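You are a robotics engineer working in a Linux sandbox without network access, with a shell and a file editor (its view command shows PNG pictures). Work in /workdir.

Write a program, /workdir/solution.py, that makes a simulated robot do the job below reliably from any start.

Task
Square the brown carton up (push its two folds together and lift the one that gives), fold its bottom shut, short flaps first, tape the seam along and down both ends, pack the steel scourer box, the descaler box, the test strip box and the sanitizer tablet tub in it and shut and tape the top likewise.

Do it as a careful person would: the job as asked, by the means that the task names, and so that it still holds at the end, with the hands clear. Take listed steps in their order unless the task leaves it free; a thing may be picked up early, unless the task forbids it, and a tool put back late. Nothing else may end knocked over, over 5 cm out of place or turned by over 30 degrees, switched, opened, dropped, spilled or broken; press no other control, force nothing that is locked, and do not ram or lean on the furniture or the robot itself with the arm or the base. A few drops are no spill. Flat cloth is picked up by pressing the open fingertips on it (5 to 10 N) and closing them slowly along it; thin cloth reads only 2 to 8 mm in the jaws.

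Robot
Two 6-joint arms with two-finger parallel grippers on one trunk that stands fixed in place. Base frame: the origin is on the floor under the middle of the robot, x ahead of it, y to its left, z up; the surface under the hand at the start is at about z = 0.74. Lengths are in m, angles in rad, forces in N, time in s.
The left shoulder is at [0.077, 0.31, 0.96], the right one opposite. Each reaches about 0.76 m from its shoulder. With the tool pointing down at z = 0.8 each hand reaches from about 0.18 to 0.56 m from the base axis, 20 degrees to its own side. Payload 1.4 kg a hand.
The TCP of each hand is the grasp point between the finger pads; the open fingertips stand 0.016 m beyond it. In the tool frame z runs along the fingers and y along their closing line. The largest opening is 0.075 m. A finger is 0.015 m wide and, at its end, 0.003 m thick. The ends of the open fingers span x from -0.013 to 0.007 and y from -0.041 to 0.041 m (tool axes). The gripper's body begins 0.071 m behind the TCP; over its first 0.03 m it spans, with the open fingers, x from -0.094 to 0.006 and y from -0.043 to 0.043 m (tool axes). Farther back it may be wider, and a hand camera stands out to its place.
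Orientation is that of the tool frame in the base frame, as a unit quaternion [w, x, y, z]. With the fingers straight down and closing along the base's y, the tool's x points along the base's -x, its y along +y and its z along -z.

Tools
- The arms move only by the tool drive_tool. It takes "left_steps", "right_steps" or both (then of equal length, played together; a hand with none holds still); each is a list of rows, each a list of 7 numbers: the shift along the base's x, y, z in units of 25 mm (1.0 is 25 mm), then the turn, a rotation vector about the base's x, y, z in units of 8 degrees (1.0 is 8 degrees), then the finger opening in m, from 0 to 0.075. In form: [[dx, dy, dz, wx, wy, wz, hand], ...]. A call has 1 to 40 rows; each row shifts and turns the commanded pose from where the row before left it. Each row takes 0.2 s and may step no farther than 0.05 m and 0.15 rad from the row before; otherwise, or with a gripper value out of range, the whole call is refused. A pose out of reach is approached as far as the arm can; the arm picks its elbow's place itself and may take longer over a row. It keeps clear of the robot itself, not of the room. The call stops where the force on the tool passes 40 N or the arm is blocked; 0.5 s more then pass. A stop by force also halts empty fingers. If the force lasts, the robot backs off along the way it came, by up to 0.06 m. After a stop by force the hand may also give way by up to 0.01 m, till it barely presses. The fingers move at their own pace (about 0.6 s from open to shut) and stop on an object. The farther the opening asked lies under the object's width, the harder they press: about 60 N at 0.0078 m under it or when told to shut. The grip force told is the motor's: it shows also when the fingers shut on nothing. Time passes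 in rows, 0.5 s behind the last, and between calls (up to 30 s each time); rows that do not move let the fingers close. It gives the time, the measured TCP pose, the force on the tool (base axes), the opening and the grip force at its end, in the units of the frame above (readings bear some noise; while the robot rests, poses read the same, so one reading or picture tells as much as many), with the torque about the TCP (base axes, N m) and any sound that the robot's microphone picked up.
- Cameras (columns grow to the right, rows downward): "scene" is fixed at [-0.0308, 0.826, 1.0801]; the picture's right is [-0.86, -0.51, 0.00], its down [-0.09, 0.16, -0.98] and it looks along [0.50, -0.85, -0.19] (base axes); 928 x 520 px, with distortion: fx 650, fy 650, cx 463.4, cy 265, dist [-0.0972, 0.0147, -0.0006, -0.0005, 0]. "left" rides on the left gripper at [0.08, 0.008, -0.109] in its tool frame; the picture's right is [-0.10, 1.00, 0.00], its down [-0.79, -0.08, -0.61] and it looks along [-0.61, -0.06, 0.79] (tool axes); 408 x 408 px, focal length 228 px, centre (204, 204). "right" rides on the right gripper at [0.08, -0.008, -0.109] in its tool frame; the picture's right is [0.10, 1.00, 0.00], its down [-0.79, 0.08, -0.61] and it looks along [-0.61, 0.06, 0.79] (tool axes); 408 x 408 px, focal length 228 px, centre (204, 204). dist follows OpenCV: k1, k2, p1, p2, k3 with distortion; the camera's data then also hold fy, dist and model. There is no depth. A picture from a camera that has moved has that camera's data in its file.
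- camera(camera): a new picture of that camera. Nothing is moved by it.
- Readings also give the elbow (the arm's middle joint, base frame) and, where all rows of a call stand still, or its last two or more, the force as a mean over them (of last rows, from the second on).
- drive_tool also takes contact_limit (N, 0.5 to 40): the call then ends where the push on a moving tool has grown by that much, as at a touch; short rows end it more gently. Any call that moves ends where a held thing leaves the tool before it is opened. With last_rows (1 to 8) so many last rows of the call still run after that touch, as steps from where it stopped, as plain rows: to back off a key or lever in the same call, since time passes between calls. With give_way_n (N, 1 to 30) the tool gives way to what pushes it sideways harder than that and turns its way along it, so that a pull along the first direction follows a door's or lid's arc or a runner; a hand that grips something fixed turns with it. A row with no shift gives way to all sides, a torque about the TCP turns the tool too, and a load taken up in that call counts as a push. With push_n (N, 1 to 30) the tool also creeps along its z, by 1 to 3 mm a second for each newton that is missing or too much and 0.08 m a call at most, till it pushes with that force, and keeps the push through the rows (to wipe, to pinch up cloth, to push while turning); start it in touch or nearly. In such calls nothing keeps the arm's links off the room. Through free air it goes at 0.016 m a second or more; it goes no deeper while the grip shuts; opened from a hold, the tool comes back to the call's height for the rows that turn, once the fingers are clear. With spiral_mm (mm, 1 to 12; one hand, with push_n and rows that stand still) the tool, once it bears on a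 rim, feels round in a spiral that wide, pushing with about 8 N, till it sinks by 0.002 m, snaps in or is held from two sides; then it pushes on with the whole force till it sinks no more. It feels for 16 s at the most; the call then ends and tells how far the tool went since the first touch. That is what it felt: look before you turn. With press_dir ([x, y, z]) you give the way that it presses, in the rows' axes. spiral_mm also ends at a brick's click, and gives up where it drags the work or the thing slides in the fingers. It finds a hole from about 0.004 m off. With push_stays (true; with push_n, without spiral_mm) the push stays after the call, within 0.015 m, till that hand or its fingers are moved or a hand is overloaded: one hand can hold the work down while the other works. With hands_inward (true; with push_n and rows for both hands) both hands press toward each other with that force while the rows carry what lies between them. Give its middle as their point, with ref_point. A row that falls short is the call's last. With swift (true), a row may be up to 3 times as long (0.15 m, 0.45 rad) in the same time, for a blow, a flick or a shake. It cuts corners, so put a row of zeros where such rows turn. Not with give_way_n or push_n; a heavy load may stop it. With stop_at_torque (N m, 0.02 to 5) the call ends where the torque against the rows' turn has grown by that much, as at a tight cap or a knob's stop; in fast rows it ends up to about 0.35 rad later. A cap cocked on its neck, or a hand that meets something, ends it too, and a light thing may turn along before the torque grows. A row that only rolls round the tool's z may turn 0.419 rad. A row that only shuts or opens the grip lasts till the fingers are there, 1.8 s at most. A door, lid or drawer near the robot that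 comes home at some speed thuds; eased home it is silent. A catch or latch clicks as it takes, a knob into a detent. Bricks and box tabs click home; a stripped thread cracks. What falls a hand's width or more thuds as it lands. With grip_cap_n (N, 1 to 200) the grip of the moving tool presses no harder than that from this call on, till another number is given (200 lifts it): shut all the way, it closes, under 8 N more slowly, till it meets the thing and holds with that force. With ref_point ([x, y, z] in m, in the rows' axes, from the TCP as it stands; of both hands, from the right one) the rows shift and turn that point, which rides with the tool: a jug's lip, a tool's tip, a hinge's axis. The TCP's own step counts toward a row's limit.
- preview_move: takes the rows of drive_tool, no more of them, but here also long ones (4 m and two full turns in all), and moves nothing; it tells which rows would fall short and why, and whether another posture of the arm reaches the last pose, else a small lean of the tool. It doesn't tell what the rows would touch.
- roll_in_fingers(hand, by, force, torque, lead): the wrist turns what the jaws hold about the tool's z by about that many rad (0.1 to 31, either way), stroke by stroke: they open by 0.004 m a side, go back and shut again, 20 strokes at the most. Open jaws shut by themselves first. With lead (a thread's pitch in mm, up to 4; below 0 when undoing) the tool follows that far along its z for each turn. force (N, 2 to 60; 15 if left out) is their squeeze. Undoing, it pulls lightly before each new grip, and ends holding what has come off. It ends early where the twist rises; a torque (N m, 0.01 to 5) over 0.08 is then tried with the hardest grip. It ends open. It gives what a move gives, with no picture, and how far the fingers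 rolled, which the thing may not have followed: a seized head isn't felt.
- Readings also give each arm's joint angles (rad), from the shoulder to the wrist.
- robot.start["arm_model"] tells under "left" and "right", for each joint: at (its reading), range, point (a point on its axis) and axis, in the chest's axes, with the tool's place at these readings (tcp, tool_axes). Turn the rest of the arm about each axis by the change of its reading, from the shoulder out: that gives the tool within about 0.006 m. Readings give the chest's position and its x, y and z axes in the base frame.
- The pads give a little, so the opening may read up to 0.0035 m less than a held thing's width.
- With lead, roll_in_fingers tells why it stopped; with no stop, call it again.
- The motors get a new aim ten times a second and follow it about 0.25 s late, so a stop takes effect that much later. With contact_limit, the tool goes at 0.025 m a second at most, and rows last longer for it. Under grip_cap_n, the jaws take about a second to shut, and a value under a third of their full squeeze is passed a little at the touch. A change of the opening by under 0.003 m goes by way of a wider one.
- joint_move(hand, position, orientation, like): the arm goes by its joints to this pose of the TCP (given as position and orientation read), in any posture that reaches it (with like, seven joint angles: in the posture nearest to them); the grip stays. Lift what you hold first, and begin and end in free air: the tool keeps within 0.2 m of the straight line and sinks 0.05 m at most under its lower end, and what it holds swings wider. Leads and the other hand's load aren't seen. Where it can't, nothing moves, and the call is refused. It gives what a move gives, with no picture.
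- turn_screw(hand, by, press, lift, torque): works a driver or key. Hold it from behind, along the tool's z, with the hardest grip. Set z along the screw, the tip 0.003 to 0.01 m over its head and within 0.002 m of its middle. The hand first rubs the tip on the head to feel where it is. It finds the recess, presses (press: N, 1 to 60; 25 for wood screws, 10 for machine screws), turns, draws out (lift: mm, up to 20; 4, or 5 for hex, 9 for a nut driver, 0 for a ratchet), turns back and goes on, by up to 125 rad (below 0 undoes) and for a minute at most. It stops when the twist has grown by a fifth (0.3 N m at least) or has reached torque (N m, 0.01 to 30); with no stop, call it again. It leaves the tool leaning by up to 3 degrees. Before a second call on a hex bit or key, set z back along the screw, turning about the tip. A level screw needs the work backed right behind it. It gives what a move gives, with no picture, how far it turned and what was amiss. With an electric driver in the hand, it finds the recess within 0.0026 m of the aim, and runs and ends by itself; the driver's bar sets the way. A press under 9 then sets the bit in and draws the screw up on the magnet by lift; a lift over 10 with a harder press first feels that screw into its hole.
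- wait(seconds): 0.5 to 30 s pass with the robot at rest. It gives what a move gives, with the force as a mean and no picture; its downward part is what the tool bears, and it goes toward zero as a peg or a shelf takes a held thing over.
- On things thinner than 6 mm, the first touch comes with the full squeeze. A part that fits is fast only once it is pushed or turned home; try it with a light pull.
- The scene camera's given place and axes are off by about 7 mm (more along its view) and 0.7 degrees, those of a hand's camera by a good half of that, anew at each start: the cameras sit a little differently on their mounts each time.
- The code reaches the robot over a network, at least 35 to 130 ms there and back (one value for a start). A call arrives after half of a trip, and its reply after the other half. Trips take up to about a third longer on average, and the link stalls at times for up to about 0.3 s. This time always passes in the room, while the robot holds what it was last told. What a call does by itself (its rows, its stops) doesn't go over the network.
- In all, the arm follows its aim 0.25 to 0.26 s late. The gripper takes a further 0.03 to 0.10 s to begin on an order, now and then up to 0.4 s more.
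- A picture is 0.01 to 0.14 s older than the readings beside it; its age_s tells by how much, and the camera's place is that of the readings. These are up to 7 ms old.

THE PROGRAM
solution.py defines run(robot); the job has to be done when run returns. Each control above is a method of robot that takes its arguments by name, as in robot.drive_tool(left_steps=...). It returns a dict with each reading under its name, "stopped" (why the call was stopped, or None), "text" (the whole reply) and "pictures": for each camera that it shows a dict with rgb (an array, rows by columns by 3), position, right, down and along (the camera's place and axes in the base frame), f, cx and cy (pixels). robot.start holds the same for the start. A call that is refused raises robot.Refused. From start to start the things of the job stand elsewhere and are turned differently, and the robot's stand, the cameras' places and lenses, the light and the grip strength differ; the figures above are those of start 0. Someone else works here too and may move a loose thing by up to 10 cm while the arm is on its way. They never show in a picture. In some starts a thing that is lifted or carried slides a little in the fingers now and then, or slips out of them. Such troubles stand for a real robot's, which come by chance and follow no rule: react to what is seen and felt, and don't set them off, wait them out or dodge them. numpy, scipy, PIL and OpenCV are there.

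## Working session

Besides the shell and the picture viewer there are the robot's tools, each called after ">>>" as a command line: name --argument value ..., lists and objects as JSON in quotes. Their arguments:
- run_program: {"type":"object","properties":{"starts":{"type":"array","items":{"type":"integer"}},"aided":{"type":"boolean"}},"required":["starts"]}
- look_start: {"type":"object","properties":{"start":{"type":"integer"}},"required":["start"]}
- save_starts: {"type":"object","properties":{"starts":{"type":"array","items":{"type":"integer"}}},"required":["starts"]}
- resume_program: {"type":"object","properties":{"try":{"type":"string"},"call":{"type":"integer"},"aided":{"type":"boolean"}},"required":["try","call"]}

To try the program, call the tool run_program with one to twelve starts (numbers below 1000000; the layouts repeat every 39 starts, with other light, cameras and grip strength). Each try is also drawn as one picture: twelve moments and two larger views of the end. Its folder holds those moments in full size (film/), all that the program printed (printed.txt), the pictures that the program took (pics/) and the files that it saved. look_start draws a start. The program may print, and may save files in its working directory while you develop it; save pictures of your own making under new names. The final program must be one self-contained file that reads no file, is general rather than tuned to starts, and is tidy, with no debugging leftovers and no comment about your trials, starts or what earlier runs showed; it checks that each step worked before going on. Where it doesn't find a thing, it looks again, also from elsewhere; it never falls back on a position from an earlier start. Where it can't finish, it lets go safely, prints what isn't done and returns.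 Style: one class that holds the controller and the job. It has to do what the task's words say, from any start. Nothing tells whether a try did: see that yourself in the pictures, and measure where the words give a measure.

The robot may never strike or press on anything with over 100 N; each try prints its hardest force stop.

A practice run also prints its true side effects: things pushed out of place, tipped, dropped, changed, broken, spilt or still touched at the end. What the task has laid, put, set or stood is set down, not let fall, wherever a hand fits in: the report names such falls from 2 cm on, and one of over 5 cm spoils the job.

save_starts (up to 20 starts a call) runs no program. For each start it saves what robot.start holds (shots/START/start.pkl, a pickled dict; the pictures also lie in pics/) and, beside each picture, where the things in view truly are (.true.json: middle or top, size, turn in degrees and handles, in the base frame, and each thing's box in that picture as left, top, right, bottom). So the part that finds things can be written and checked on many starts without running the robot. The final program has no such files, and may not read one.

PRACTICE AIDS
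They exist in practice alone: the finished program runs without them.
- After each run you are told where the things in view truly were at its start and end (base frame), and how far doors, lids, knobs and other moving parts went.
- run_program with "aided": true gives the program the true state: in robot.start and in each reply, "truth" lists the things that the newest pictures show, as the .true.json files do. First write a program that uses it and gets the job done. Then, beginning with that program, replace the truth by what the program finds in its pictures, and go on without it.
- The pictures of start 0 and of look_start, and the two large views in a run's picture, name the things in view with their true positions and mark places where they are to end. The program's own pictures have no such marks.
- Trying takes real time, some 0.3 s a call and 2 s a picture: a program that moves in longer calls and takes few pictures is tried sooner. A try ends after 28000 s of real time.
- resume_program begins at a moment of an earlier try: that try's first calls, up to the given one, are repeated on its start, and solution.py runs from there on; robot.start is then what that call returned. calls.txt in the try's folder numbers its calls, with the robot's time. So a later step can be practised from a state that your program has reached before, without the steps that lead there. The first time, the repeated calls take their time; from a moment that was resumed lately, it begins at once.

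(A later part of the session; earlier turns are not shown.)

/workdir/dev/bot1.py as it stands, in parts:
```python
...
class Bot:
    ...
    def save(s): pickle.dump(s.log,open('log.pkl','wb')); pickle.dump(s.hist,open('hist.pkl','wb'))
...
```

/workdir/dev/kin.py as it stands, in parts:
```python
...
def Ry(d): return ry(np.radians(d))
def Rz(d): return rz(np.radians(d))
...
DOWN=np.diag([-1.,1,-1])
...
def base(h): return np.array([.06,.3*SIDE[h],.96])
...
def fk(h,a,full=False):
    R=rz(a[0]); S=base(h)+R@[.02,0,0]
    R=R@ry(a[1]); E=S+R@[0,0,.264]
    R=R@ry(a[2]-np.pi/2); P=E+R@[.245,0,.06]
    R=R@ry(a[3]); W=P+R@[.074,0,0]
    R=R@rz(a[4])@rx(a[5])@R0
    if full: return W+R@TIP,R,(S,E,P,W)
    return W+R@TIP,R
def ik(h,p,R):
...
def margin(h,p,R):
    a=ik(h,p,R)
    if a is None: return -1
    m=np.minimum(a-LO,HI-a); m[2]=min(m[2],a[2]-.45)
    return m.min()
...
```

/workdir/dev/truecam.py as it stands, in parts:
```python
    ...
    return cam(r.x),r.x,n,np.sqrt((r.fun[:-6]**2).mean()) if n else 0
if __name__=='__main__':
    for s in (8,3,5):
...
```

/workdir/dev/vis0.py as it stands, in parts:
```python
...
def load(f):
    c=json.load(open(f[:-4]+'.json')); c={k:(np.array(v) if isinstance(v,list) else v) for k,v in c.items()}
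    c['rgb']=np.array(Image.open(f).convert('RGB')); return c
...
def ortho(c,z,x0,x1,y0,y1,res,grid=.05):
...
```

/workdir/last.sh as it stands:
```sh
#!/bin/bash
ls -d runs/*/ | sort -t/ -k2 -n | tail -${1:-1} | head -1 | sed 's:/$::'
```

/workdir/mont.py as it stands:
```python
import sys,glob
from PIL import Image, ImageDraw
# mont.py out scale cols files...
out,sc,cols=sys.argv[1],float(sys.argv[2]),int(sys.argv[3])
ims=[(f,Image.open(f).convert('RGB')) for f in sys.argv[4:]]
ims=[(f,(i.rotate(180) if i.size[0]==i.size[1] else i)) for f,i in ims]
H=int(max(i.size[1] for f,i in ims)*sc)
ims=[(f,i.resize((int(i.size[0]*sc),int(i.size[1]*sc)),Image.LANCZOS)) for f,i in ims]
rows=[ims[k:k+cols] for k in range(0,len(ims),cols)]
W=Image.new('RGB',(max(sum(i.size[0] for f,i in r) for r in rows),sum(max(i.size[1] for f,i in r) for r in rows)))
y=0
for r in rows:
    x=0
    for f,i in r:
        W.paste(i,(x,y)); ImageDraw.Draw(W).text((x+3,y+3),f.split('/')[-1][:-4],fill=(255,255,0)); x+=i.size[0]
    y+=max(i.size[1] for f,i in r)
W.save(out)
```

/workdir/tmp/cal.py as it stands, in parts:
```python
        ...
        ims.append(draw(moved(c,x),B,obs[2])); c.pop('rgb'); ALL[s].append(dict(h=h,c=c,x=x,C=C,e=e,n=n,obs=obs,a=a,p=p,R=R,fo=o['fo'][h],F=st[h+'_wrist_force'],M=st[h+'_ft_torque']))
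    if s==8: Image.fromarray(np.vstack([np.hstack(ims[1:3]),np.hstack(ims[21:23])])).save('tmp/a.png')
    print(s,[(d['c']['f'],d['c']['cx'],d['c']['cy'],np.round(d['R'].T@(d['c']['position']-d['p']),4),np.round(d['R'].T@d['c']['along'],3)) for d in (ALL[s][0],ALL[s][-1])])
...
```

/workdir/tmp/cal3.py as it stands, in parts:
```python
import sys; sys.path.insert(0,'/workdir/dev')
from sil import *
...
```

```bash
cd /workdir; python3 - <<'E'
import json,glob,numpy as np,pickle
np.set_printoptions(precision=2,suppress=True,linewidth=200)
LAY={}
for s in range(39):
    T={}
    for f in glob.glob(f'shots/{s}/pics/*.true.json'):
        for t in json.load(open(f))['things']: T[t['name']]=t
    c=T['brown carton inside']; y=np.radians(c['yaw']); u=np.array([np.cos(y),np.sin(y)]); v=np.array([-u[1],u[0]]); o=np.array(c['top'][:2])+.05*v; m=o+.085*u
    def L(n):
        if n not in T: return ''
        d=np.array(T[n]['centre'][:2])-m; return '(%d,%d)'%(100*d@u,100*d@v)
    g=T.get('red tape gun'); LAY[s]=dict(T,m=m,yaw=c['yaw'])
    print(s,'%.2f %.2f'%tuple(m),int(c['yaw']),'gun',g and '%.2f %.2f %d'%(*g['centre'][:2],g['yaw']),'tub','%.2f %.2f'%tuple(T['sanitizer tablet tub']['centre'][:2]) if 'sanitizer tablet tub' in T else '','|',*[L(n) for n in('steel scourer box','descaler box','test strip box','sanitizer tablet tub','red tape gun')])
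pickle.dump(LAY,open('tmp/lay.pkl','wb'))
E
```

```text
0 0.49 -0.20 -90 gun None tub 0.71 0.07 | (-28,-14) (-31,11) (-29,-2) (-26,21) 
1 0.37 -0.21 -77 gun 0.40 -0.48 1 tub 0.57 0.07 | (-34,-5) (-26,10) (-37,9) (-22,26) (27,-3)
2 0.36 -0.25 -89 gun None tub 0.46 0.03 | (-27,-13) (-27,0) (-39,15) (-27,10) 
3 0.34 -0.25 -90 gun 0.35 -0.54 0 tub 0.53 0.10 | (-28,-14) (-26,3) (-37,-2) (-35,18) (29,0)
4 0.35 -0.23 -75 gun None tub 0.65 0.02 | (-28,6) (-27,19) (-36,9) (-16,35) 
5 0.46 -0.07 -111 gun None tub 0.75 0.15 | (-25,-21) (-34,-2) (-26,-12) (-30,18) 
6 0.50 -0.26 -101 gun None tub 0.66 0.04 | (-29,-25) (-30,-5) (-26,-15) (-32,10) 
7 0.47 -0.15 -73 gun None tub 0.68 0.06 | (-33,-6) (-24,12) (-28,2) (-13,26) 
8 0.39 -0.25 -90 gun 0.40 -0.54 0 tub 0.56 0.03 | (-26,-12) (-28,6) (-36,-6) (-27,16) (29,0)
9 0.47 -0.21 -93 gun None tub 0.57 0.12 | (-31,-16) (-24,22) (-31,-5) (-32,7) 
10 0.40 -0.26 -77 gun 0.42 -0.53 8 tub 0.53 0.01 | (-35,-3) (-22,31) (-30,6) (-22,19) (26,-3)
11 0.47 -0.15 -95 gun None tub 0.66 0.14 | (-30,-12) (-30,7) (-28,-3) (-30,16) 
12 0.52 0.21 -42 gun None tub 0.52 0.51 | (-29,-10) (-29,13) (-31,3) (-19,22) 
13 0.38 -0.27 -74 gun 0.52 -0.52 -8 tub 0.71 0.07 | (-38,8) (-23,23) (-28,6) (-23,41) (28,6)
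14 0.31 -0.28 -112 gun 0.38 -0.53 -7 tub 0.31 -0.00 | (-31,-23) (-33,11) (-36,-15) (-25,-10) (19,16)
15 0.40 -0.16 -78 gun None tub 0.67 0.18 | (-32,-1) (-28,21) (-27,12) (-27,33) 
16 0.48 -0.17 -83 gun 0.47 -0.45 5 tub 0.53 0.15 | (-13,-20) (-25,18) (-30,-16) (-31,8) (27,-4)
17 0.34 -0.20 -90 gun 0.35 -0.49 0 tub 0.51 0.07 | (-34,-12) (-34,7) (-24,-3) (-26,17) (28,0)
18 0.44 -0.20 -90 gun None tub 0.41 0.14 | (-28,-13) (-34,14) (-26,-2) (-34,-2) 
19 0.44 -0.15 -70 gun None tub 0.65 0.14 | (-30,-2) (-28,11) (-24,20) (-19,29) 
20 0.49 -0.21 -123 gun None tub 0.65 0.08 | (-10,-29) (-26,-13) (-20,-22) (-32,-2) 
21 0.43 -0.15 -76 gun None tub 0.63 0.13 | (-31,-6) (-29,3) (-27,13) (-22,25) 
22 0.29 -0.16 -77 gun None tub 0.55 0.14 | (-32,-1) (-25,22) (-36,14) (-23,32) 
23 0.38 -0.22 -79 gun None tub 0.61 0.07 | (-29,0) (-28,19) (-32,10) (-23,27) 
24 0.37 -0.15 -88 gun 0.40 -0.42 -1 tub 0.52 0.14 | (-27,-12) (-27,4) (-38,-5) (-27,15) (27,2)
25 0.32 -0.09 -81 gun 0.41 -0.38 -3 tub 0.50 0.18 | (-29,0) (-24,36) (-31,9) (-24,22) (30,4)
26 0.39 -0.25 -90 gun None tub 0.53 0.04 | (-33,-12) (-31,6) (-26,21) (-29,14) 
27 0.44 -0.30 -90 gun 0.45 -0.59 0 tub 0.54 -0.05 | (-37,-13) (-32,0) (-21,18) (-24,9) (28,0)
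28 0.36 -0.21 -111 gun None tub 0.56 0.07 | (-25,-19) (-30,0) (-32,-13) (-33,8) 
29 0.50 -0.22 -124 gun None tub 0.71 0.05 | (-17,-30) (-30,-11) (-24,-19) (-33,2) 
30 0.38 -0.16 -74 gun None tub 0.57 0.17 | (-33,-3) (-23,14) (-31,4) (-26,28) 
31 0.37 -0.19 -71 gun None tub 0.47 0.13 | (-31,-1) (-23,30) (-29,10) (-26,20) 
32 0.36 -0.23 -65 gun None tub 0.63 0.04 | (-30,0) (-19,22) (-29,13) (-13,35) 
33 0.39 -0.25 -90 gun 0.40 -0.54 0 tub 0.51 0.02 | (-34,-11) (-25,22) (-24,-8) (-26,12) (29,0)
34 0.44 -0.30 -90 gun None tub 0.67 -0.03 | (-37,0) (-26,9) (-25,-3) (-27,23) 
35 0.30 -0.19 -88 gun None tub 0.57 0.03 | (-35,1) (-31,25) (-28,10) (-21,27) 
36 0.39 -0.23 -77 gun None tub 0.61 -0.02 | (-27,0) (-28,11) (-37,5) (-15,25) 
37 0.44 -0.10 -66 gun None tub 0.58 0.11 | (-31,2) (-25,16) (-29,10) (-13,20) 
38 0.46 -0.25 -96 gun None tub 0.46 0.02 | (-32,-23) (-35,-4) (-29,-12) (-27,-2) 
```

```bash
cd /workdir; cat > tmp/s1.py <<'E'
import sys; sys.path.insert(0,'/workdir/dev')
from kin import *
UP=np.array([0,0,1.])
def gunR(d,psi):
    c,s=np.cos(np.radians(psi)),np.sin(np.radians(psi)); return np.c_[-c*d-s*UP,-s*d+c*UP,np.cross(UP,d)]
def keys(top): return [(-.133,top-.05,85),(-.133,top+.0,85),(-.11,top+.013,70),(0,top+.013,55),(.12,top+.013,45),(.133,top-.065,35),(.133,top-.065,65)]
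def ev(c,phi,beta,flip,top,gx=-.075,show=False):
    d=np.array([np.cos(np.radians(phi)),np.sin(np.radians(phi)),0]); G=Ry(-beta)@DOWN@Rz(180*flip); m=9
    for s,z,psi in keys(top):
        Rg=gunR(d,psi); p=np.r_[c,z]+s*d+Rg@[gx-.1405,-.017+.05,0]; R=Rg@G
        a=ik('right',p,R); m=min(m,margin('right',p,R))
        if a is not None:
            _,_,(S,E,P,W)=fk('right',a,True); m=min(m,(np.linalg.norm(W-base('right'))-.2)*5)
            if show: print(np.round(np.degrees(a)),p,W,p+R@[.08,0,-.109])
    return m
if __name__=='__main__':
  for c in ([.40,-.2],[.45,-.1],[.4,-.3]):
    for flip in (0,1):
        print(c,'flip',flip,'phi',list(range(60,301,15)))
        for beta in (-20,0,15,30,45,60):
            print('%3d'%beta,' '.join('%3d/%-3d'%tuple(max(-9,np.degrees(ev(c,phi,beta,flip,t))) for t in(.936,.853)) for phi in range(60,301,15)).replace(' -9/-9 ','   .   '))
E
python3 tmp/s1.py | grep -v '^ *-\?[0-9]* \( *\. *\)*$'
```

```text
[0.4, -0.2] flip 0 phi [60, 75, 90, 105, 120, 135, 150, 165, 180, 195, 210, 225, 240, 255, 270, 285, 300]
[0.4, -0.2] flip 1 phi [60, 75, 90, 105, 120, 135, 150, 165, 180, 195, 210, 225, 240, 255, 270, 285, 300]
-20  -7/-9   -3/-9    0/-9    3/-9   -1/-9     .       .       .       .       .       .       .       .       .       .       .       .   
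  0   5/-7   10/-6   16/2    27/14   20/6     5/-8     .       .       .       .       .       .       .       .       .       .       .   
 15    .       .     11/11   16/16   22/19   17/2    -1/-9     .       .       .       .       .       .       .       .       .       .   
 30    .       .       .     15/15   17/17   20/14    7/0      .       .       .       .       .       .       .       .       .       .   
 45    .       .       .       .      2/21    0/22   -9/12     .       .       .       .       .       .       .       .       .       .   
 60    .       .       .       .     -9/-7   -9/9      .       .       .       .       .       .       .       .       .       .       .   
[0.45, -0.1] flip 0 phi [60, 75, 90, 105, 120, 135, 150, 165, 180, 195, 210, 225, 240, 255, 270, 285, 300]
[0.45, -0.1] flip 1 phi [60, 75, 90, 105, 120, 135, 150, 165, 180, 195, 210, 225, 240, 255, 270, 285, 300]
-20    .      9/-9   11/-9   10/-9    9/-9    2/-9    0/-9     .       .       .       .       .       .       .       .       .       .   
  0    .       .     21/15   30/24   37/20   30/7    10/-5     .       .       .       .       .       .       .       .       .       .   
 15    .       .       .     19/19   27/27   36/30   21/13     .       .       .       .       .       .       .       .       .       .   
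 30    .       .       .       .     20/20   26/26   -9/24     .       .       .       .       .       .       .       .       .       .   
 45    .       .       .       .       .     -9/24     .       .       .       .       .       .       .       .       .       .       .   
[0.4, -0.3] flip 0 phi [60, 75, 90, 105, 120, 135, 150, 165, 180, 195, 210, 225, 240, 255, 270, 285, 300]
[0.4, -0.3] flip 1 phi [60, 75, 90, 105, 120, 135, 150, 165, 180, 195, 210, 225, 240, 255, 270, 285, 300]
-20  -6/-9    0/-9    1/-9   -4/-9     .       .       .       .       .       .       .       .       .       .       .       .       .   
  0   8/-9   15/0    26/12   17/4     2/-9     .       .       .       .       .       .       .       .       .       .       .       .   
 15  -9/-6   10/10   15/15   20/15   15/-1   -3/-9     .       .       .       .       .       .       .       .       .       .       .   
 30    .       .     15/15   16/16   18/11    6/-3     .       .       .       .       .       .       .       .       .       .       .   
 45    .       .     -9/-7    1/22    1/21   -9/9      .       .       .       .       .       .       .       .       .       .       .   
 60    .       .       .     -9/-5   -9/10   -9/-3     .       .       .       .       .       .       .       .       .       .       .   
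```

```bash
cd /workdir; cat > tmp/s2.py <<'E'
import sys; sys.path.insert(0,'/workdir/tmp')
from s1 import *
import s1
s1.keys=lambda top: [(-.133,top-.05,68),(-.12,top+.013,65),(0,top+.013,55),(.12,top+.013,45),(.133,top-.065,42),(.133,top-.065,65)]
for flip in (0,1):
    print('flip',flip)
    for x in (.35,.4,.45,.5,.55):
        row=[]
        for y in (-.35,-.25,-.15,-.05,.1):
            best=max((min(ev([x,y],phi,beta,flip,t,-.06) for t in(.936,.853)),phi,beta) for phi in range(75,250,15) for beta in(-15,0,15,30,45,60))
            row.append('%4d (%3d,%3d)'%(np.degrees(best[0]),*best[1:]))
        print(x,*row)
ev([.42,-.2],120,20,1,.936,-.06,True);ev([.42,-.2],120,20,1,.853,-.06,True)
E
python3 tmp/s2.py
```

```text
flip 0
0.35  -31 (135, 45)  -36 (150, 30)  -30 (180, 60)  -27 (210, 30)  -14 (195, 45)
0.4  -36 (150, 60)  -33 (195, 60)  -26 (195, 45)  -18 (195, 15)   -8 (195, 30)
0.45  -27 (150, 15)  -26 (165, 15)  -19 (180, 15)  -13 (180, 15)  -22 (180, 30)
0.5  -15 (150, 15)  -13 (165, 15)  -14 (165, 15)   -8 (180, 15)  -24 (180, 15)
0.55   -4 (150, 15)  -10 (150, 45)   -6 (165, 30)  -18 (165, 30)  -30 (165, 15)
flip 1
0.35   13 ( 90, 30)   13 (120, 30)   20 (135, 30)   27 (150, 30)   41 (165, 30)
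0.4   21 ( 90, 30)   20 (105, 30)   23 (135, 30)   33 (135, 15)   45 (150, 15)
0.45   27 (105, 45)   28 (120, 45)   32 (120, 15)   41 (135, 15)   47 (150, 15)
0.5   36 (105, 30)   36 (105, 15)   40 (120, 15)   42 (135, 15)   37 (135,  0)
0.55   41 (105, 30)   43 (120, 30)   45 (120, 15)   43 (135, 15)   40 (135,  0)
[ -3. -17. 123.   4.  24. -32.] [ 0.4642 -0.2766  1.0843] [ 0.3235 -0.3154  1.1753] [ 0.3589 -0.3538  1.0491]
[  2. -19. 112.  16.  18. -33.] [ 0.4526 -0.2564  1.1447] [ 0.3095 -0.2911  1.2337] [ 0.3482 -0.3352  1.1103]
[ 43. -25. 121.  12. -24. -29.] [ 0.376  -0.1238  1.1322] [ 0.2255 -0.1456  1.2126] [ 0.2745 -0.2075  1.1011]
[ 74.  -7. 112.  10. -56. -25.] [0.3008 0.0065 1.1141] [ 0.1438 -0.004   1.1836] [ 0.2018 -0.0816  1.0873]
[ 77.   1. 125.  -9. -60. -26.] [0.29   0.0251 1.0297] [0.1312 0.0177 1.0954] [ 0.1917 -0.0642  1.0043]
[ 62. -18. 127.   3. -38. -12.] [ 0.3261 -0.0373  1.0667] [ 0.183  -0.072   1.1557] [ 0.2217 -0.1161  1.0323]
[ -3. -12. 140. -17.  24. -32.] [ 0.4642 -0.2766  1.0013] [ 0.3235 -0.3154  1.0923] [ 0.3589 -0.3538  0.9661]
[  2. -20. 131.  -2.  18. -33.] [ 0.4526 -0.2564  1.0617] [ 0.3095 -0.2911  1.1507] [ 0.3482 -0.3352  1.0273]
[ 43. -25. 140.  -7. -24. -29.] [ 0.376  -0.1238  1.0492] [ 0.2255 -0.1456  1.1296] [ 0.2745 -0.2075  1.0181]
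[ 74.  -3. 128.  -9. -56. -25.] [0.3008 0.0065 1.0311] [ 0.1438 -0.004   1.1006] [ 0.2018 -0.0816  1.0043]
[ 77.  12. 135. -30. -60. -26.] [0.29   0.0251 0.9467] [0.1312 0.0177 1.0124] [ 0.1917 -0.0642  0.9213]
[ 62. -11. 143. -18. -38. -12.] [ 0.3261 -0.0373  0.9837] [ 0.183  -0.072   1.0727] [ 0.2217 -0.1161  0.9493]
```

```bash
cd /workdir
mkdir -p src; cat > src/a_head.py <<'E'
import itertools

import cv2
import numpy as np
from scipy.ndimage import map_coordinates
from scipy.optimize import least_squares
from scipy.spatial.transform import Rotation

SIDE = {'left': 1, 'right': -1}
TABLE = 0.74
UP = np.array([0, 0, 1.0])
DOWN = np.diag([-1.0, 1, -1])

# Arm: link frames, joint limits, joint stiffness (N m / rad) and the lag that friction causes (rad).
FLANGE = np.array([[0, 0, 1], [0, 1, 0], [-1, 0, 0.0]])
WRIST_TO_TCP = np.array([0.044, 0, 0.1663])
LOW = np.array([-2.5, -1.536, 0.035, -1.536, -1.536, -2.059])
HIGH = np.array([2.5, 2.059, 3.054, 1.536, 1.536, 2.059])
MIDDLE = np.array([0, 0.2, 1.7, 1.0, 0, 0])
STIFFNESS = np.array([80, 80, 80, 10, 10, 10.0])
LAG = np.radians([0.3, 0.9, 0.9, 1.4, 0.3, 1.0])
OPEN = 0.075
TIP = np.array([0, 0, 0.016])

# Carton: outer length, width and wall height, flap length, board thickness.
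LENGTH, WIDTH, HEIGHT, FLAP, BOARD = 0.24, 0.17, 0.111, 0.086, 0.0035


def turn(vector):
    return Rotation.from_rotvec(np.asarray(vector, float)).as_matrix()


def turn_vector(matrix):
    return Rotation.from_matrix(matrix).as_rotvec()


def rx(a):
    c, s = np.cos(a), np.sin(a)
    return np.array([[1, 0, 0], [0, c, -s], [0, s, c]])


def ry(a):
    c, s = np.cos(a), np.sin(a)
    return np.array([[c, 0, s], [0, 1, 0], [-s, 0, c]])


def rz(a):
    c, s = np.cos(a), np.sin(a)
    return np.array([[c, -s, 0], [s, c, 0], [0, 0, 1]])


def rad(degrees):
    return np.radians(degrees)


def unit(v):
    return np.asarray(v, float) / np.linalg.norm(v)


def heading(a):
    return np.array([np.cos(a), np.sin(a), 0])


def frame(z, x):
    """The orientation with this z axis whose x axis is nearest to the given one."""
    z = unit(z)
    x = unit(x - z * (z @ x))
    return np.c_[x, np.cross(z, x), z]


def arm_base(hand):
    return np.array([0.06, 0.3 * SIDE[hand], 0.96])


def forward(hand, a):
    """TCP position, tool orientation and the shoulder, elbow and two wrist points."""
    R = rz(a[0])
    shoulder = arm_base(hand) + 0.02 * R[:, 0]
    R = R @ ry(a[1])
    elbow = shoulder + 0.264 * R[:, 2]
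    R = R @ ry(a[2] - np.pi / 2)
    pitch = elbow + R @ [0.245, 0, 0.06]
    R = R @ ry(a[3])
    wrist = pitch + 0.074 * R[:, 0]
    R = R @ rz(a[4]) @ rx(a[5]) @ FLANGE
    return wrist + R @ WRIST_TO_TCP, R, (shoulder, elbow, pitch, wrist)


def inverse(hand, p, R):
    """Joint angles for a TCP pose, or None if it is too far away."""
    wrist = p - R @ WRIST_TO_TCP - arm_base(hand)
    yaw = np.arctan2(wrist[1], wrist[0])
    M = rz(-yaw) @ R @ FLANGE.T
    pitch = np.arctan2(-M[2, 0], M[0, 0])
    pitch += 2 * np.pi * (pitch < -np.pi / 2)
    r = np.hypot(*wrist[:2]) - 0.02 - 0.074 * np.cos(pitch)
    z = wrist[2] + 0.074 * np.sin(pitch)
    upper, fore = 0.264, np.hypot(0.245, 0.06)
    c = (r * r + z * z - upper ** 2 - fore ** 2) / (2 * upper * fore)
    if abs(c) > 1:
        return None
    bend = np.arccos(c)
    shoulder = np.arctan2(r, z) - np.arctan2(fore * np.sin(bend), upper + fore * np.cos(bend))
    elbow = bend + np.arctan2(0.06, 0.245)
    return np.array([yaw, shoulder, elbow, pitch - shoulder - elbow + np.pi / 2,
                     np.arcsin(np.clip(M[1, 0], -1, 1)), np.arctan2(-M[1, 2], M[1, 1])])


def jacobian(hand, a, at):
    """Velocity and turn rate of the tool point `at` for each joint."""
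    p, R, (shoulder, elbow, pitch, wrist) = forward(hand, a)
    side = rz(a[0])[:, 1]
    swing = rz(a[0]) @ ry(a[1] + a[2] + a[3] - np.pi / 2)[:, 2]
    axes = np.array([UP, side, side, side, swing, R[:, 2]])
    pivots = np.array([arm_base(hand), shoulder, elbow, pitch, wrist, wrist])
    return np.c_[np.cross(axes, p + R @ at - pivots), axes].T


class Failed(Exception):
    """A step of the job did not work."""


E
cat > src/b_ctl.py <<'E'
class CartonJob:
    """Controller of both arms, perception and the steps of the job."""

    def __init__(self, robot):
        self.robot = robot
        self.reply = robot.start
        self.errors = {h: np.zeros(18) for h in SIDE}
        self.opening = {h: OPEN for h in SIDE}
        self.payload = {h: (0.0, np.zeros(3)) for h in SIDE}
        self.command, self.aim, self.lag, self.trim, self.wrench = {}, {}, {}, {}, {}
        for hand in SIDE:
            self.forget_command(hand)

    # ------------------------------------------------------------------ arm control

    def read_joints(self, hand):
        q, s = self.reply[hand + '_joint angles'], -SIDE[hand]
        return np.array([s * q[0], q[1], q[3], q[4], -s * (q[5] - np.pi / 2), s * q[6]])

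    def to_true(self, hand, read, errors=None):
        e = self.errors[hand] if errors is None else errors
        return read + e[:6] + e[6:12] * (read - MIDDLE)

    def to_read(self, hand, true):
        e = self.errors[hand]
        return (true - e[:6] + e[6:12] * MIDDLE) / (1 + e[6:12])

    def pose(self, hand, at=(0, 0, 0)):
        """Where the tool point `at` truly is, and the tool's orientation."""
        p, R, _ = forward(hand, self.to_true(hand, self.read_joints(hand)))
        return p + R @ at, R

    def aimed(self, hand, at=(0, 0, 0)):
        p, R, _ = forward(hand, self.to_true(hand, self.aim[hand]))
        return p + R @ at, R

    def forget_command(self, hand):
        """After a stop the robot's command is where the hand stands."""
        w, x, y, z = self.reply[hand + '_orientation']
        self.command[hand] = np.array(self.reply[hand + '_position']), Rotation.from_quat([x, y, z, w]).as_matrix()
        self.aim[hand] = self.read_joints(hand)
        self.lag[hand], self.trim[hand], self.wrench[hand] = np.zeros(6), np.zeros(6), np.zeros(6)

    def solve(self, hand, p, R, at=(0, 0, 0)):
        """Motor angles that put the tool point `at` at this pose, and their distance from the limits."""
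        true = inverse(hand, np.asarray(p) - R @ at, R)
        if true is None:
            return None, -1.0
        a = self.to_read(hand, true)
        return a, min((a - LOW).min(), (HIGH - a).min(), a[2] - 0.35)

    def move(self, step=0.03, rows=1, **paths):
        """Drive one or both hands through waypoints, both in time with each other.

        A waypoint is a dict with any of p (place of the tool point `at`), R, w (opening) and F (force
        to exert there), or with q for motor angles; what is left out stays as it is.
        """
        paths = {h: path if isinstance(path, list) else [path] for h, path in paths.items()}
        now = {h: (self.aim[h], self.opening[h], self.wrench[h]) for h in paths}
        samples = {h: [] for h in paths}
        for k in range(max(map(len, paths.values()))):
            legs = {h: self.leg(h, now[h], path[k] if k < len(path) else {}, step) for h, path in paths.items()}
            count = max(rows, *(n for n, _ in legs.values()))
            for h, (_, along) in legs.items():
                samples[h] += [along((i + 1) / count) for i in range(count)]
                now[h] = samples[h][-1]
        return self.play(samples)

    def leg(self, hand, start, to, step):
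        """The number of rows that one leg of a path needs, and its state as a function of progress."""
        a0, opening, wrench0 = start
        at = np.asarray(to.get('at', (0, 0, 0)), float)
        p0, R0, _ = forward(hand, self.to_true(hand, a0))
        p0 = p0 + R0 @ at
        p1, R1 = np.asarray(to.get('p', p0), float), to.get('R', R0)
        spin = turn_vector(R1 @ R0.T)
        wrench1 = wrench0
        if 'F' in to:
            wrench1 = np.r_[to['F'], np.cross(R1 @ at, to['F'])]
        if 'q' in to:
            need = np.abs((to['q'] - a0) * [1.3, 1.3, 1.3, 1, 1, 0.8]).max() / min(0.1, 3 * step)
        else:
            need = max(np.linalg.norm(p1 - p0) / step, np.linalg.norm(spin) / min(0.1, 5 * step))

        def along(f):
            if 'q' in to:
                a = a0 + f * (to['q'] - a0)
            else:
                a, margin = self.solve(hand, p0 + f * (p1 - p0), turn(f * spin) @ R0, at)
                if margin < -0.03:
                    raise Failed(f'the {hand} arm cannot reach {np.round(p1, 3)}')
            return a, float(to.get('w', opening)), wrench0 + f * (wrench1 - wrench0)

        return int(np.ceil(need + np.linalg.norm(wrench1[:3] - wrench0[:3]) / 2.5 - 1e-6)), along

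    def play(self, samples):
        """Send the samples as rows. The command leads by what friction, payload and pressing take."""
        rows = {h: [] for h in samples}
        for step in zip(*samples.values()):
            targets = {}
            for hand, (a, opening, wrench) in zip(samples, step):
                self.lag[hand] = np.clip(self.lag[hand] + 2 * (a - self.aim[hand]), -LAG, LAG)
                self.aim[hand], self.opening[hand], self.wrench[hand] = a, opening, wrench
                weight, centre = self.payload[hand]
                torque = jacobian(hand, a, np.zeros(3)).T @ wrench + jacobian(hand, a, centre)[2] * weight
                lead = self.lag[hand] + self.trim[hand] + torque / STIFFNESS
                p, R, _ = forward(hand, np.clip(a + lead, LOW + 0.01, HIGH - 0.01))
                targets[hand] = p - self.command[hand][0], turn_vector(R @ self.command[hand][1].T)
                self.command[hand] = p, R
            parts = int(max(max(np.linalg.norm(d) / 0.049, np.linalg.norm(t) / 0.148) for d, t in targets.values())) + 1
            for hand, (d, t) in targets.items():
                rows[hand] += [[*(d / parts / 0.025).tolist(), *(t / parts / rad(8)).tolist(), self.opening[hand]]] * parts
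        for k in range(0, max(map(len, rows.values())), 40):
            self.reply = self.robot.drive_tool(**{h + '_steps': r[k:k + 40] for h, r in rows.items()})
            if self.reply['stopped']:
                for hand in rows:
                    self.forget_command(hand)
                return False
        return True

    def settle(self, *hands):
        """Take out what is left of the position error of hands that touch nothing."""
        for hand in hands:
            self.trim[hand] = np.clip(self.trim[hand] + self.aim[hand] - self.read_joints(hand), -0.06, 0.06)
        self.move(rows=2, **{hand: {} for hand in hands})

E
cat > src/z_dev.py <<'E'

import pickle, os, sys, traceback
np.set_printoptions(precision=4, suppress=True, linewidth=200)
class Spy:
    def __init__(s, r, n): s.r = r; s.n = n; s.start = r.start; s.Refused = r.Refused; s.last = []
    def __getattr__(s, k):
        def f(**kw):
            o = getattr(s.r, k)(**kw); s.n += 1
            if k == 'camera': s.last.append(o)
            else:
                s.last = []
                extra = [l for l in o['text'].split('\n') if not l.startswith(('left_', 'right_', 't:', 'chest', 'left joints', 'right joints'))]
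                if extra or o['stopped']: print('  >>', s.n, o['stopped'], extra)
            return o
        return f
class Dev(CartonJob):
    def ck(s, name):
        d = {k: v for k, v in s.__dict__.items() if k not in ('robot',)}
        pickle.dump((s.robot.n, d), open(f'ck_{name}.pkl', 'wb')); print('CK', name, s.robot.n)
    def snap(s, *cams, keys=()):
        for c in cams: s.robot.camera(camera=c)
        print('  pic', s.robot.n, end=' ')
        T = s.things()
        print(*[f"{n}" + (str(t.get('centre')) if 'now' not in t else '') + ''.join(f' {t[k]}' for k in ('now', 'yaw', 'tilt') if k in t) + ';' for n, t in sorted(T.items()) if any(k in n + '$' for k in keys)])
        return T
    def things(s): return {t['name'].replace('brown carton', 'bc'): t for o in s.robot.last for t in o.get('truth', [])}
    def st(s, tag, *hands, at=(0, 0, 0)):
        for h in hands:
            p, R = s.pose(h, at); p1, R1 = s.aimed(h, at)
            print(tag, h[0], s.robot.n, np.round(p, 3), 'e', np.round((p - p1) * 1e3).astype(int), np.round(np.degrees(turn_vector(R @ R1.T)), 1), 'F', s.reply[h + '_wrist_force'], 'w', s.reply[h + '_width'])
def Rx(d): return rx(rad(d))
def Ry(d): return ry(rad(d))
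def Rz(d): return rz(rad(d))
def run(robot):
    n = 0; d = None
    if RESUME: n, d = pickle.load(open('/workdir/runs/%s/ck_%s.pkl' % RESUME, 'rb'))
    j = Dev(Spy(robot, n))
    if d: j.__dict__.update(d); j.reply = robot.start if 'left_position' in robot.start else j.reply
    try: script(j)
    except Exception: print(traceback.format_exc()[-1200:])
E
cat > b.sh <<'E'
#!/bin/bash
# ./b.sh <<E (RESUME=..., def script(j)) E  -> solution.py
cat src/[a-y]_*.py src/z_dev.py - > solution.py; python3 -m py_compile solution.py
E
chmod +x b.sh
cat > tmp/s3.py <<'E'
exec(open('/workdir/src/a_head.py').read()+open('/workdir/src/b_ctl.py').read())
np.set_printoptions(precision=3, suppress=True, linewidth=200)
def marg(h,p,R,at=TIP):
    a=inverse(h,p-R@at,R)
    if a is None: return -1,None
    W=forward(h,a)[2][3]
    return min((a-LOW).min(),(HIGH-a).min(),a[2]-.45,(np.linalg.norm(W-arm_base(h))-.2)*5),a
# spin feasibility: tool z = cone about inward normal; count twist about normal
for c,phi in(([.39,-.2],90),([.42,-.2],115),([.33,-.2],100),([.48,-.15],70)):
  ax=heading(rad(phi)); fw=np.cross(ax,UP)
  for h in SIDE:
    n=-ax*SIDE[h]
    for z in (.82,.9):
      p=np.r_[c,z]-n*.12; out=[]
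      for tw in range(-180,181,30):
        best=(-1,0,0)
        for lean in (20,35,50):
          for az in range(-30,121,15):   # 0: down, 90: forward
            t=-UP*np.cos(rad(az))+fw*np.sin(rad(az))
            R=turn(np.cross(n,t)*rad(lean))@turn(ax*rad(tw))@frame(n,-fw)
            m,a=marg(h,p,R)
            if m>best[0] and (p-R@[0,0,.125]+R@[.08,0,0])[2]>.8 and (p+R@[-.094,0,-.09])[2]>.8: best=(m,lean,az)
        out.append('%3d(%d,%d)'%(np.degrees(best[0]),*best[1:]) if best[0]>0 else '.')
      print(c,phi,h[0],z,*out)
E
python3 tmp/s3.py
```

```text
[0.39, -0.2] 90 l 0.82  24(50,60)  45(50,45)  58(50,15)  63(50,15)  65(50,15)  65(50,15)  63(50,15)  47(50,-15)  32(50,-30)  17(50,-30) . .  24(50,60)
[0.39, -0.2] 90 l 0.9  24(50,60)  46(50,45)  60(50,15)  66(50,15)  66(50,15)  66(50,15)  63(50,15)  46(50,0)  31(50,-15)  17(50,-30) . .  24(50,60)
[0.39, -0.2] 90 r 0.82   4(20,60)   5(50,75)  11(50,45)  25(50,30)  39(50,15)  42(50,15)  41(50,15)  41(50,15)  42(50,15)  39(50,15)  30(35,15)  15(35,0)   4(20,60)
[0.39, -0.2] 90 r 0.9 .   0(50,75)  11(50,45)  29(50,30)  35(50,30)  39(50,30)  39(50,30)  39(50,30)  35(50,30)  29(50,30)  26(35,30)   9(35,15) .
[0.42, -0.2] 115 l 0.82  42(50,45)  56(50,30)  60(50,-15)  63(50,-15)  63(50,0)  61(50,0)  56(50,-15)  37(50,-30)   7(50,-30) . .  12(50,45)  42(50,45)
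[0.42, -0.2] 115 l 0.9  42(50,45)  58(50,30)  64(50,-15)  66(50,0)  66(50,0)  64(50,0)  56(50,-15)  37(50,-30)   7(50,-30) . .  13(50,60)  42(50,45)
[0.42, -0.2] 115 r 0.82 . . .   7(50,45)  31(50,45)  31(50,45)  29(50,45)  29(50,45)  30(50,45)  22(50,30)  25(50,30)  12(50,15) .
[0.42, -0.2] 115 r 0.9 . . .  13(50,60)  20(50,60)  20(50,60)  20(50,60)  21(50,60)  21(50,60)  21(50,45)  24(50,45)   6(50,30) .
[0.33, -0.2] 100 l 0.82  34(50,45)  41(50,15)  51(50,-15)  56(50,-15)  55(50,-15)  54(50,-15)  53(50,-15)  41(50,-30)  23(50,-30) . .   4(50,45)  34(50,45)
[0.33, -0.2] 100 l 0.9  37(50,60)  44(50,15)  54(50,-15)  57(50,-15)  57(50,0)  56(50,0)  53(50,-15)  41(50,-30)  23(50,-30) . .   6(50,60)  37(50,60)
[0.33, -0.2] 100 r 0.82   7(35,75) . .  14(50,45)  32(50,15)  34(50,15)  35(50,30)  36(50,30)  34(50,15)  36(50,15)  30(50,15)  21(35,45)   7(35,75)
[0.33, -0.2] 100 r 0.9   5(35,75) . .  15(50,45)  28(50,30)  28(50,45)  30(50,45)  30(50,45)  29(50,30)  28(50,30)  22(50,30)  15(35,45)   5(35,75)
[0.48, -0.15] 70 l 0.82  16(50,75)  34(50,60)  51(50,45)  54(50,45)  52(50,45)  50(50,45)  49(50,45)  45(50,30)  26(50,30)  11(50,15)   0(35,0) .  16(50,75)
[0.48, -0.15] 70 l 0.9  16(20,90)  36(35,75)  56(50,60)  54(50,60)  52(50,60)  50(50,45)  49(50,45)  41(50,45)  30(35,30)  15(35,15) . .  16(20,90)
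[0.48, -0.15] 70 r 0.82 .  16(20,45)  28(50,15)  44(50,0)  49(50,0)  48(50,0)  48(50,0)  48(50,0)  47(50,0)  36(50,-15)  17(50,-30)   5(20,-30) .
[0.48, -0.15] 70 r 0.9   5(35,60)  16(20,45)  31(50,15)  39(50,15)  44(50,15)  46(50,15)  46(50,15)  42(50,15)  39(50,0)  30(35,0)  19(20,-15)   5(20,-30)   5(35,60)
```

```bash
cd /workdir; python3 - <<'E'
import sys; sys.path.insert(0,'dev')
from sil import *
LAY=pickle.load(open('tmp/lay.pkl','rb')); ims=[]
for s in (1,10,13,14,16,25,20,29,5,32,37,12):
    m=LAY[s]['m']; o=[]
    c=load(f'shots/{s}/pics/000_scene.png'); im=ortho(c,.76,m[0]-.3,m[0]+.45,m[1]-.55,m[1]+.5,.0025,0)
    cv2.putText(im,str(s),(5,20),0,.7,(255,255,0),2); ims.append(im[:300,:420])
Image.fromarray(np.vstack([np.hstack(ims[k:k+4]) for k in (0,4,8)])).save('tmp/a.png')
print(LAY[14]['red tape gun'],LAY[14]['brown carton inside'],LAY[14].get('brown carton'))
E
```

```text
{'name': 'red tape gun', 'centre': [0.384, -0.525, 0.769], 'size': [0.307, 0.125, 0.058], 'yaw': -7.0, 'tilt': 0, 'foot_top_z': [0.74, 0.798], 'handles': [[0.29, -0.531, 0.769]]} {'name': 'brown carton inside', 'top': [0.293, -0.184, 0.828], 'size': [0.228, 0.158], 'yaw': -112.0} {'name': 'brown carton', 'centre': [0.339, -0.202, 0.742], 'size': [0.24, 0.111, 0.004], 'yaw': -112.0, 'tilt': 0, 'foot_top_z': [0.74, 0.743], 'box': [2, 122, 134, 197]}
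```

View /workdir/tmp/a.png

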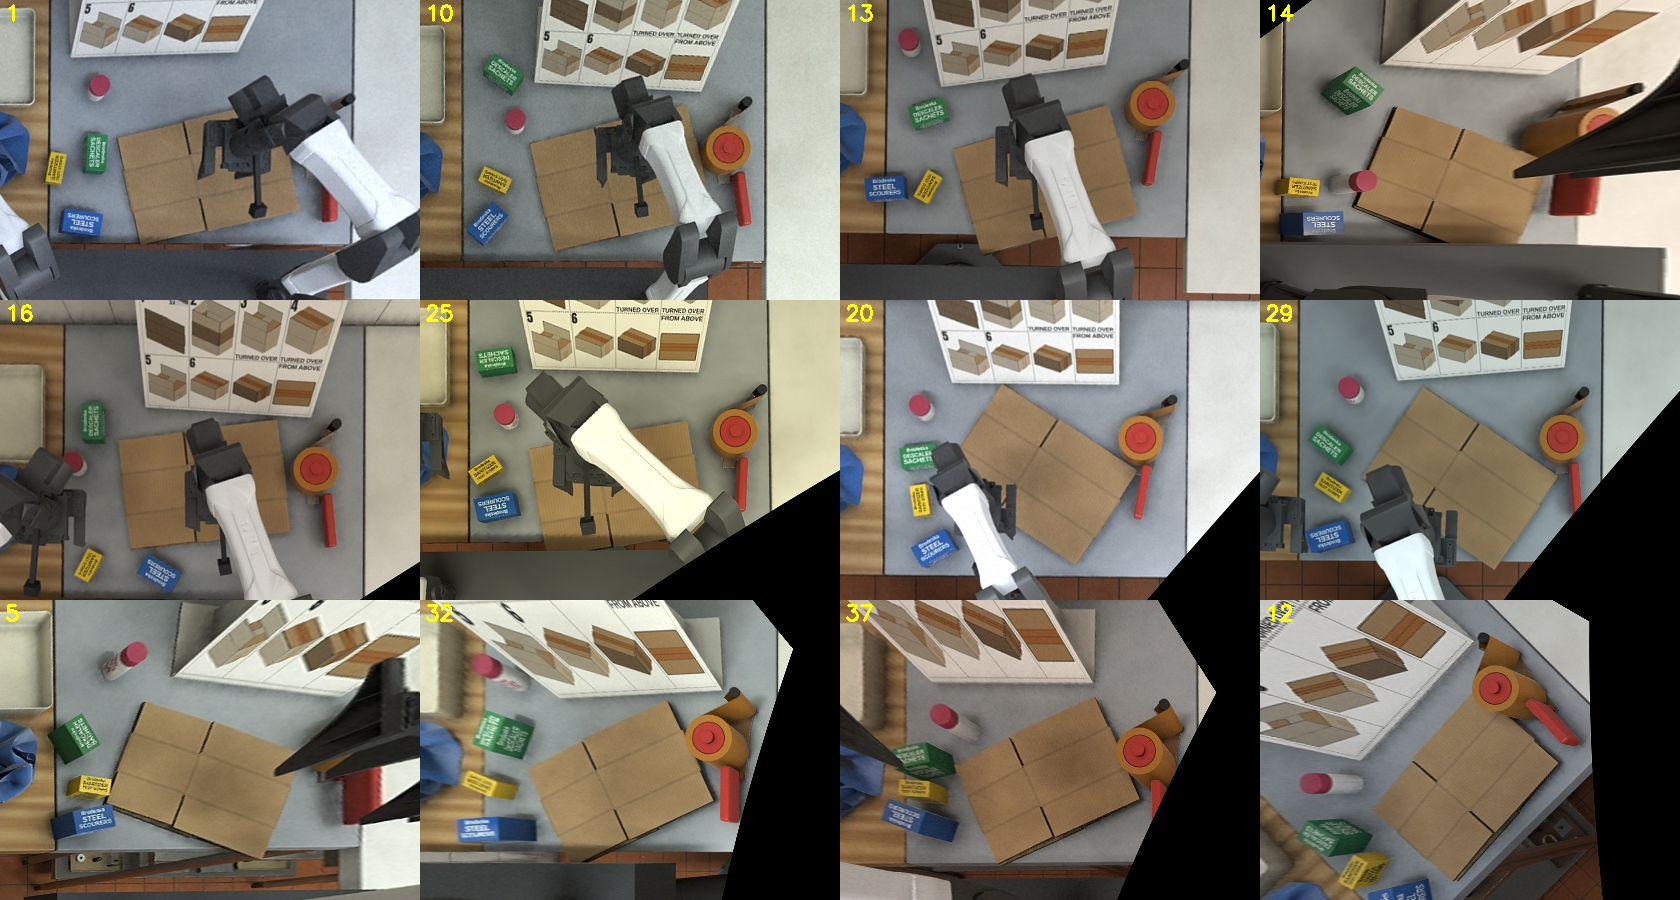

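```bash
cd /workdir; cat > tmp/common.py <<'E'
def cal8(j):
    j.errors['left'][:12]=rad([.5,.6,.4,-.8,-1.2,.3,.06,-.05,-.09,.14,.02,-.03])
    j.errors['right'][:12]=rad([-1.1,2.5,-3.3,4.1,2.1,-1.8,-1.27,-2.63,-1.37,-1.68,-.1,.1])
def A(*x): return np.array(x,float)
ROLL=A(.028,.0075,0); ROLLER=A(.1405,-.05,0)
E
cat tmp/common.py - <<'E' | ./b.sh
RESUME=None
def script(j):
    cal8(j)
    # probe both tables
    R=Rz(-45)@Ry(-20)@DOWN
    for p in ([.30,-.72],[.30,-.49]):
        j.move(right=dict(p=[*p,.88],R=R,w=0,at=TIP))
        j.move(right=dict(p=[*p,.77],at=TIP)); j.move(right=dict(p=[*p,.735],at=TIP,F=[0,0,-4]),step=.006); j.st('touch','right',at=TIP)
        j.move(right=dict(p=[*p,.88],at=TIP,F=[0,0,0]))
    g=A(.399,-.54,.769); G=Rz(0); H=A(-.07,-.017,-.005); T=Ry(-25)@DOWN
    j.move(right=dict(p=g+G@H+[-.02,0,.1],R=G@T,w=.06)); j.settle('right')
    j.move(right=dict(p=g+G@H),step=.015); j.st('at','right'); j.snap('right',keys=['gun'])
    j.move(right=dict(w=0),rows=2); j.st('shut','right'); j.snap('right',keys=['gun'])
    j.move(right=dict(p=g+G@H+[0,0,.05]),step=.01); j.st('lift','right'); j.robot.wait(seconds=1); j.snap('right','scene',keys=['gun'])
    G2=Rz(35); g2=g+G@ROLL+[0,-.035,0]-G2@ROLL
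    j.move(right=dict(p=g2+G2@H+[0,0,.05],R=G2@T),step=.015); j.st('turn','right')
    j.move(right=dict(p=g2+G2@H),step=.008); j.st('down','right')
    j.move(right=dict(w=.06),rows=2); j.move(right=dict(p=g2+G2@H+[-.02,0,.13])); j.snap('right','scene',keys=['gun']); print(g2)
    j.ck('gunturned')
E
```

```text
(no output)
```

>>> run_program --starts '[8]' --aided true

```text
start 8: the program ran to its end; ended at 34 s after 24 calls; force stops 0; side effects: none; picture: runs/018_start8/film.png
truly, at the start (base frame, m): brown carton middle [0.39, -0.165, 0.742], turned -90.0 degrees; steel scourer box middle [0.263, 0.018, 0.762], turned 106.0 degrees; brown carton inside top [0.34, -0.165, 0.828], turned -90.0 degrees; descaler box middle [0.454, 0.034, 0.758], turned -130.0 degrees; test strip box middle [0.321, 0.119, 0.753], turned -21.0 degrees; sanitizer tablet tub middle [0.557, 0.027, 0.762], turned -147.0 degrees; brown carton front bottom flap middle [0.291, -0.165, 0.742], turned to 0.0 degrees (shut 90.0, open 0.0); brown carton left bottom flap middle [0.295, -0.13, 0.749], turned to 0.0 degrees (shut 90.0, open 0.0); brown carton back bottom flap middle [0.291, -0.335, 0.752], turned to 0.0 degrees (shut 90.0, open 0.0); brown carton left wall middle [0.39, -0.13, 0.749], turned to 2.0 degrees (shut 90.0, open 0.0); brown carton back wall middle [0.39, -0.335, 0.752], turned to 178.0 degrees (shut 90.0, open 0.0); brown carton front top flap middle [0.489, -0.165, 0.742], turned to 0.0 degrees (shut 90.0, open 0.0); brown carton left top flap middle [0.485, -0.13, 0.749], turned to 0.0 degrees (shut 90.0, open 0.0); brown carton back top flap middle [0.489, -0.335, 0.752], turned to 0.0 degrees (shut 90.0, open 0.0); blue tea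 towel middle [0.382, 0.302, 0.764], its own corners [[0.32, 0.398, 0.742], [0.338, 0.267, 0.741], [0.362, 0.2, 0.742], [0.518, 0.381, 0.742]], 27% lying open; red tape gun middle [0.399, -0.54, 0.769], turned 0.0 degrees
truly, at the end (base frame, m): brown carton middle [0.39, -0.165, 0.742], turned -90.0 degrees; steel scourer box middle [0.263, 0.018, 0.762], turned 106.0 degrees; brown carton inside top [0.34, -0.165, 0.828], turned -90.0 degrees; descaler box middle [0.454, 0.034, 0.758], turned -130.0 degrees; test strip box middle [0.321, 0.119, 0.753], turned -21.0 degrees; sanitizer tablet tub middle [0.557, 0.027, 0.762], turned -147.0 degrees; red tape gun middle [0.414, -0.589, 0.769], turned 35.0 degrees; brown carton left bottom flap middle [0.295, -0.13, 0.749], turned to 0.0 degrees (shut 90.0, open 0.0); brown carton right wall middle [0.39, -0.37, 0.745], turned to 2.0 degrees (shut 90.0, open 0.0); brown carton right bottom flap middle [0.295, -0.37, 0.745], turned to -0.0 degrees (shut 90.0, open 0.0); brown carton left wall middle [0.39, -0.13, 0.749], turned to 2.0 degrees (shut 90.0, open 0.0); brown carton front bottom flap middle [0.291, -0.165, 0.742], turned to 0.0 degrees (shut 90.0, open 0.0); brown carton back wall middle [0.39, -0.335, 0.752], turned to 178.0 degrees (shut 90.0, open 0.0); brown carton back bottom flap middle [0.291, -0.335, 0.752], turned to 0.0 degrees (shut 90.0, open 0.0); brown carton back top flap middle [0.489, -0.335, 0.752], turned to 0.0 degrees (shut 90.0, open 0.0); blue tea towel middle [0.382, 0.302, 0.764], its own corners [[0.32, 0.398, 0.742], [0.338, 0.267, 0.741], [0.362, 0.2, 0.742], [0.518, 0.381, 0.742]], 27% lying open
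truly, parts that move: brown carton front bottom flap turns from 90 (shut) to 0 (open) degrees: 0 at the start, 0 to 0 on the way, 0 at the end; brown carton left bottom flap turns from 90 (shut) to 0 (open) degrees: 0 at the start, 0 to 0 on the way, 0 at the end; brown carton back bottom flap turns from 90 (shut) to 0 (open) degrees: 0 at the start, 0 to 0 on the way, 0 at the end; brown carton left wall turns from 90 (shut) to 0 (open) degrees: 2 at the start, 2 to 2 on the way, 2 at the end; brown carton back wall turns from 90 (shut) to 0 (open) degrees: 178 at the start, 178 to 178 on the way, 178 at the end; brown carton front top flap turns from 90 (shut) to 0 (open) degrees: 0 at the start, 0 to 0 on the way, 0 at the end; brown carton left top flap turns from 90 (shut) to 0 (open) degrees: 0 at the start, 0 to 0 on the way, 0 at the end; brown carton back top flap turns from 90 (shut) to 0 (open) degrees: 0 at the start, 0 to 0 on the way, 0 at the end
touch r 3 [ 0.296 -0.717  0.747] e [-4  3 12] [ 0.9  0.3 -0.9] F [-1.9, 1.8, 13.1] w 0.0
touch r 7 [ 0.292 -0.483  0.742] e [-8  7  7] [ 1.3  1.3 -0.6] F [-4.5, 3.3, 25.3] w 0.0
at r 11 [ 0.33  -0.554  0.765] e [1 3 1] [ 0.4 -0.8  1.1] F [-0.8, -1.5, 2.8] w 0.0598
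  pic 12 red tape gun[0.399, -0.54, 0.769] 0.0 0;
shut r 13 [ 0.333 -0.558  0.766] e [ 4 -1  2] [-0.4 -1.4  0.7] F [0.0, -2.2, 2.7] w 0.0218
  pic 14 red tape gun[0.4, -0.534, 0.769] -1.0 0;
lift r 15 [ 0.318 -0.548  0.801] e [-11   9 -13] [2.2 3.3 0.1] F [0.9, -0.7, -6.9] w 0.0218
  pic 18 red tape gun[0.383, -0.525, 0.797] -2.0 6;
turn r 19 [ 0.353 -0.648  0.804] e [ -7  -5 -10] [-1.3  2.2  0.5] F [-3.2, 5.0, -2.7] w 0.0218
down r 20 [ 0.366 -0.647  0.77 ] e [ 6 -3  6] [-0.8 -2.2  1.7] F [0.0, -0.2, 2.9] w 0.0218
  pic 24 red tape gun[0.414, -0.589, 0.769] 35.0 0;
[ 0.4084 -0.5897  0.769 ]
CK gunturned 24
```

```bash
cd /workdir; d=$(./last.sh); cat $d/printed.txt; python3 mont.py tmp/a.png .8 4 $(ls $d/pics/*.png | grep -v 000_)
```

```text
touch r 3 [ 0.296 -0.717  0.747] e [-4  3 12] [ 0.9  0.3 -0.9] F [-1.9, 1.8, 13.1] w 0.0
touch r 7 [ 0.292 -0.483  0.742] e [-8  7  7] [ 1.3  1.3 -0.6] F [-4.5, 3.3, 25.3] w 0.0
at r 11 [ 0.33  -0.554  0.765] e [1 3 1] [ 0.4 -0.8  1.1] F [-0.8, -1.5, 2.8] w 0.0598
  pic 12 red tape gun[0.399, -0.54, 0.769] 0.0 0;
shut r 13 [ 0.333 -0.558  0.766] e [ 4 -1  2] [-0.4 -1.4  0.7] F [0.0, -2.2, 2.7] w 0.0218
  pic 14 red tape gun[0.4, -0.534, 0.769] -1.0 0;
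lift r 15 [ 0.318 -0.548  0.801] e [-11   9 -13] [2.2 3.3 0.1] F [0.9, -0.7, -6.9] w 0.0218
  pic 18 red tape gun[0.383, -0.525, 0.797] -2.0 6;
turn r 19 [ 0.353 -0.648  0.804] e [ -7  -5 -10] [-1.3  2.2  0.5] F [-3.2, 5.0, -2.7] w 0.0218
down r 20 [ 0.366 -0.647  0.77 ] e [ 6 -3  6] [-0.8 -2.2  1.7] F [0.0, -0.2, 2.9] w 0.0218
  pic 24 red tape gun[0.414, -0.589, 0.769] 35.0 0;
[ 0.4084 -0.5897  0.769 ]
CK gunturned 24
```

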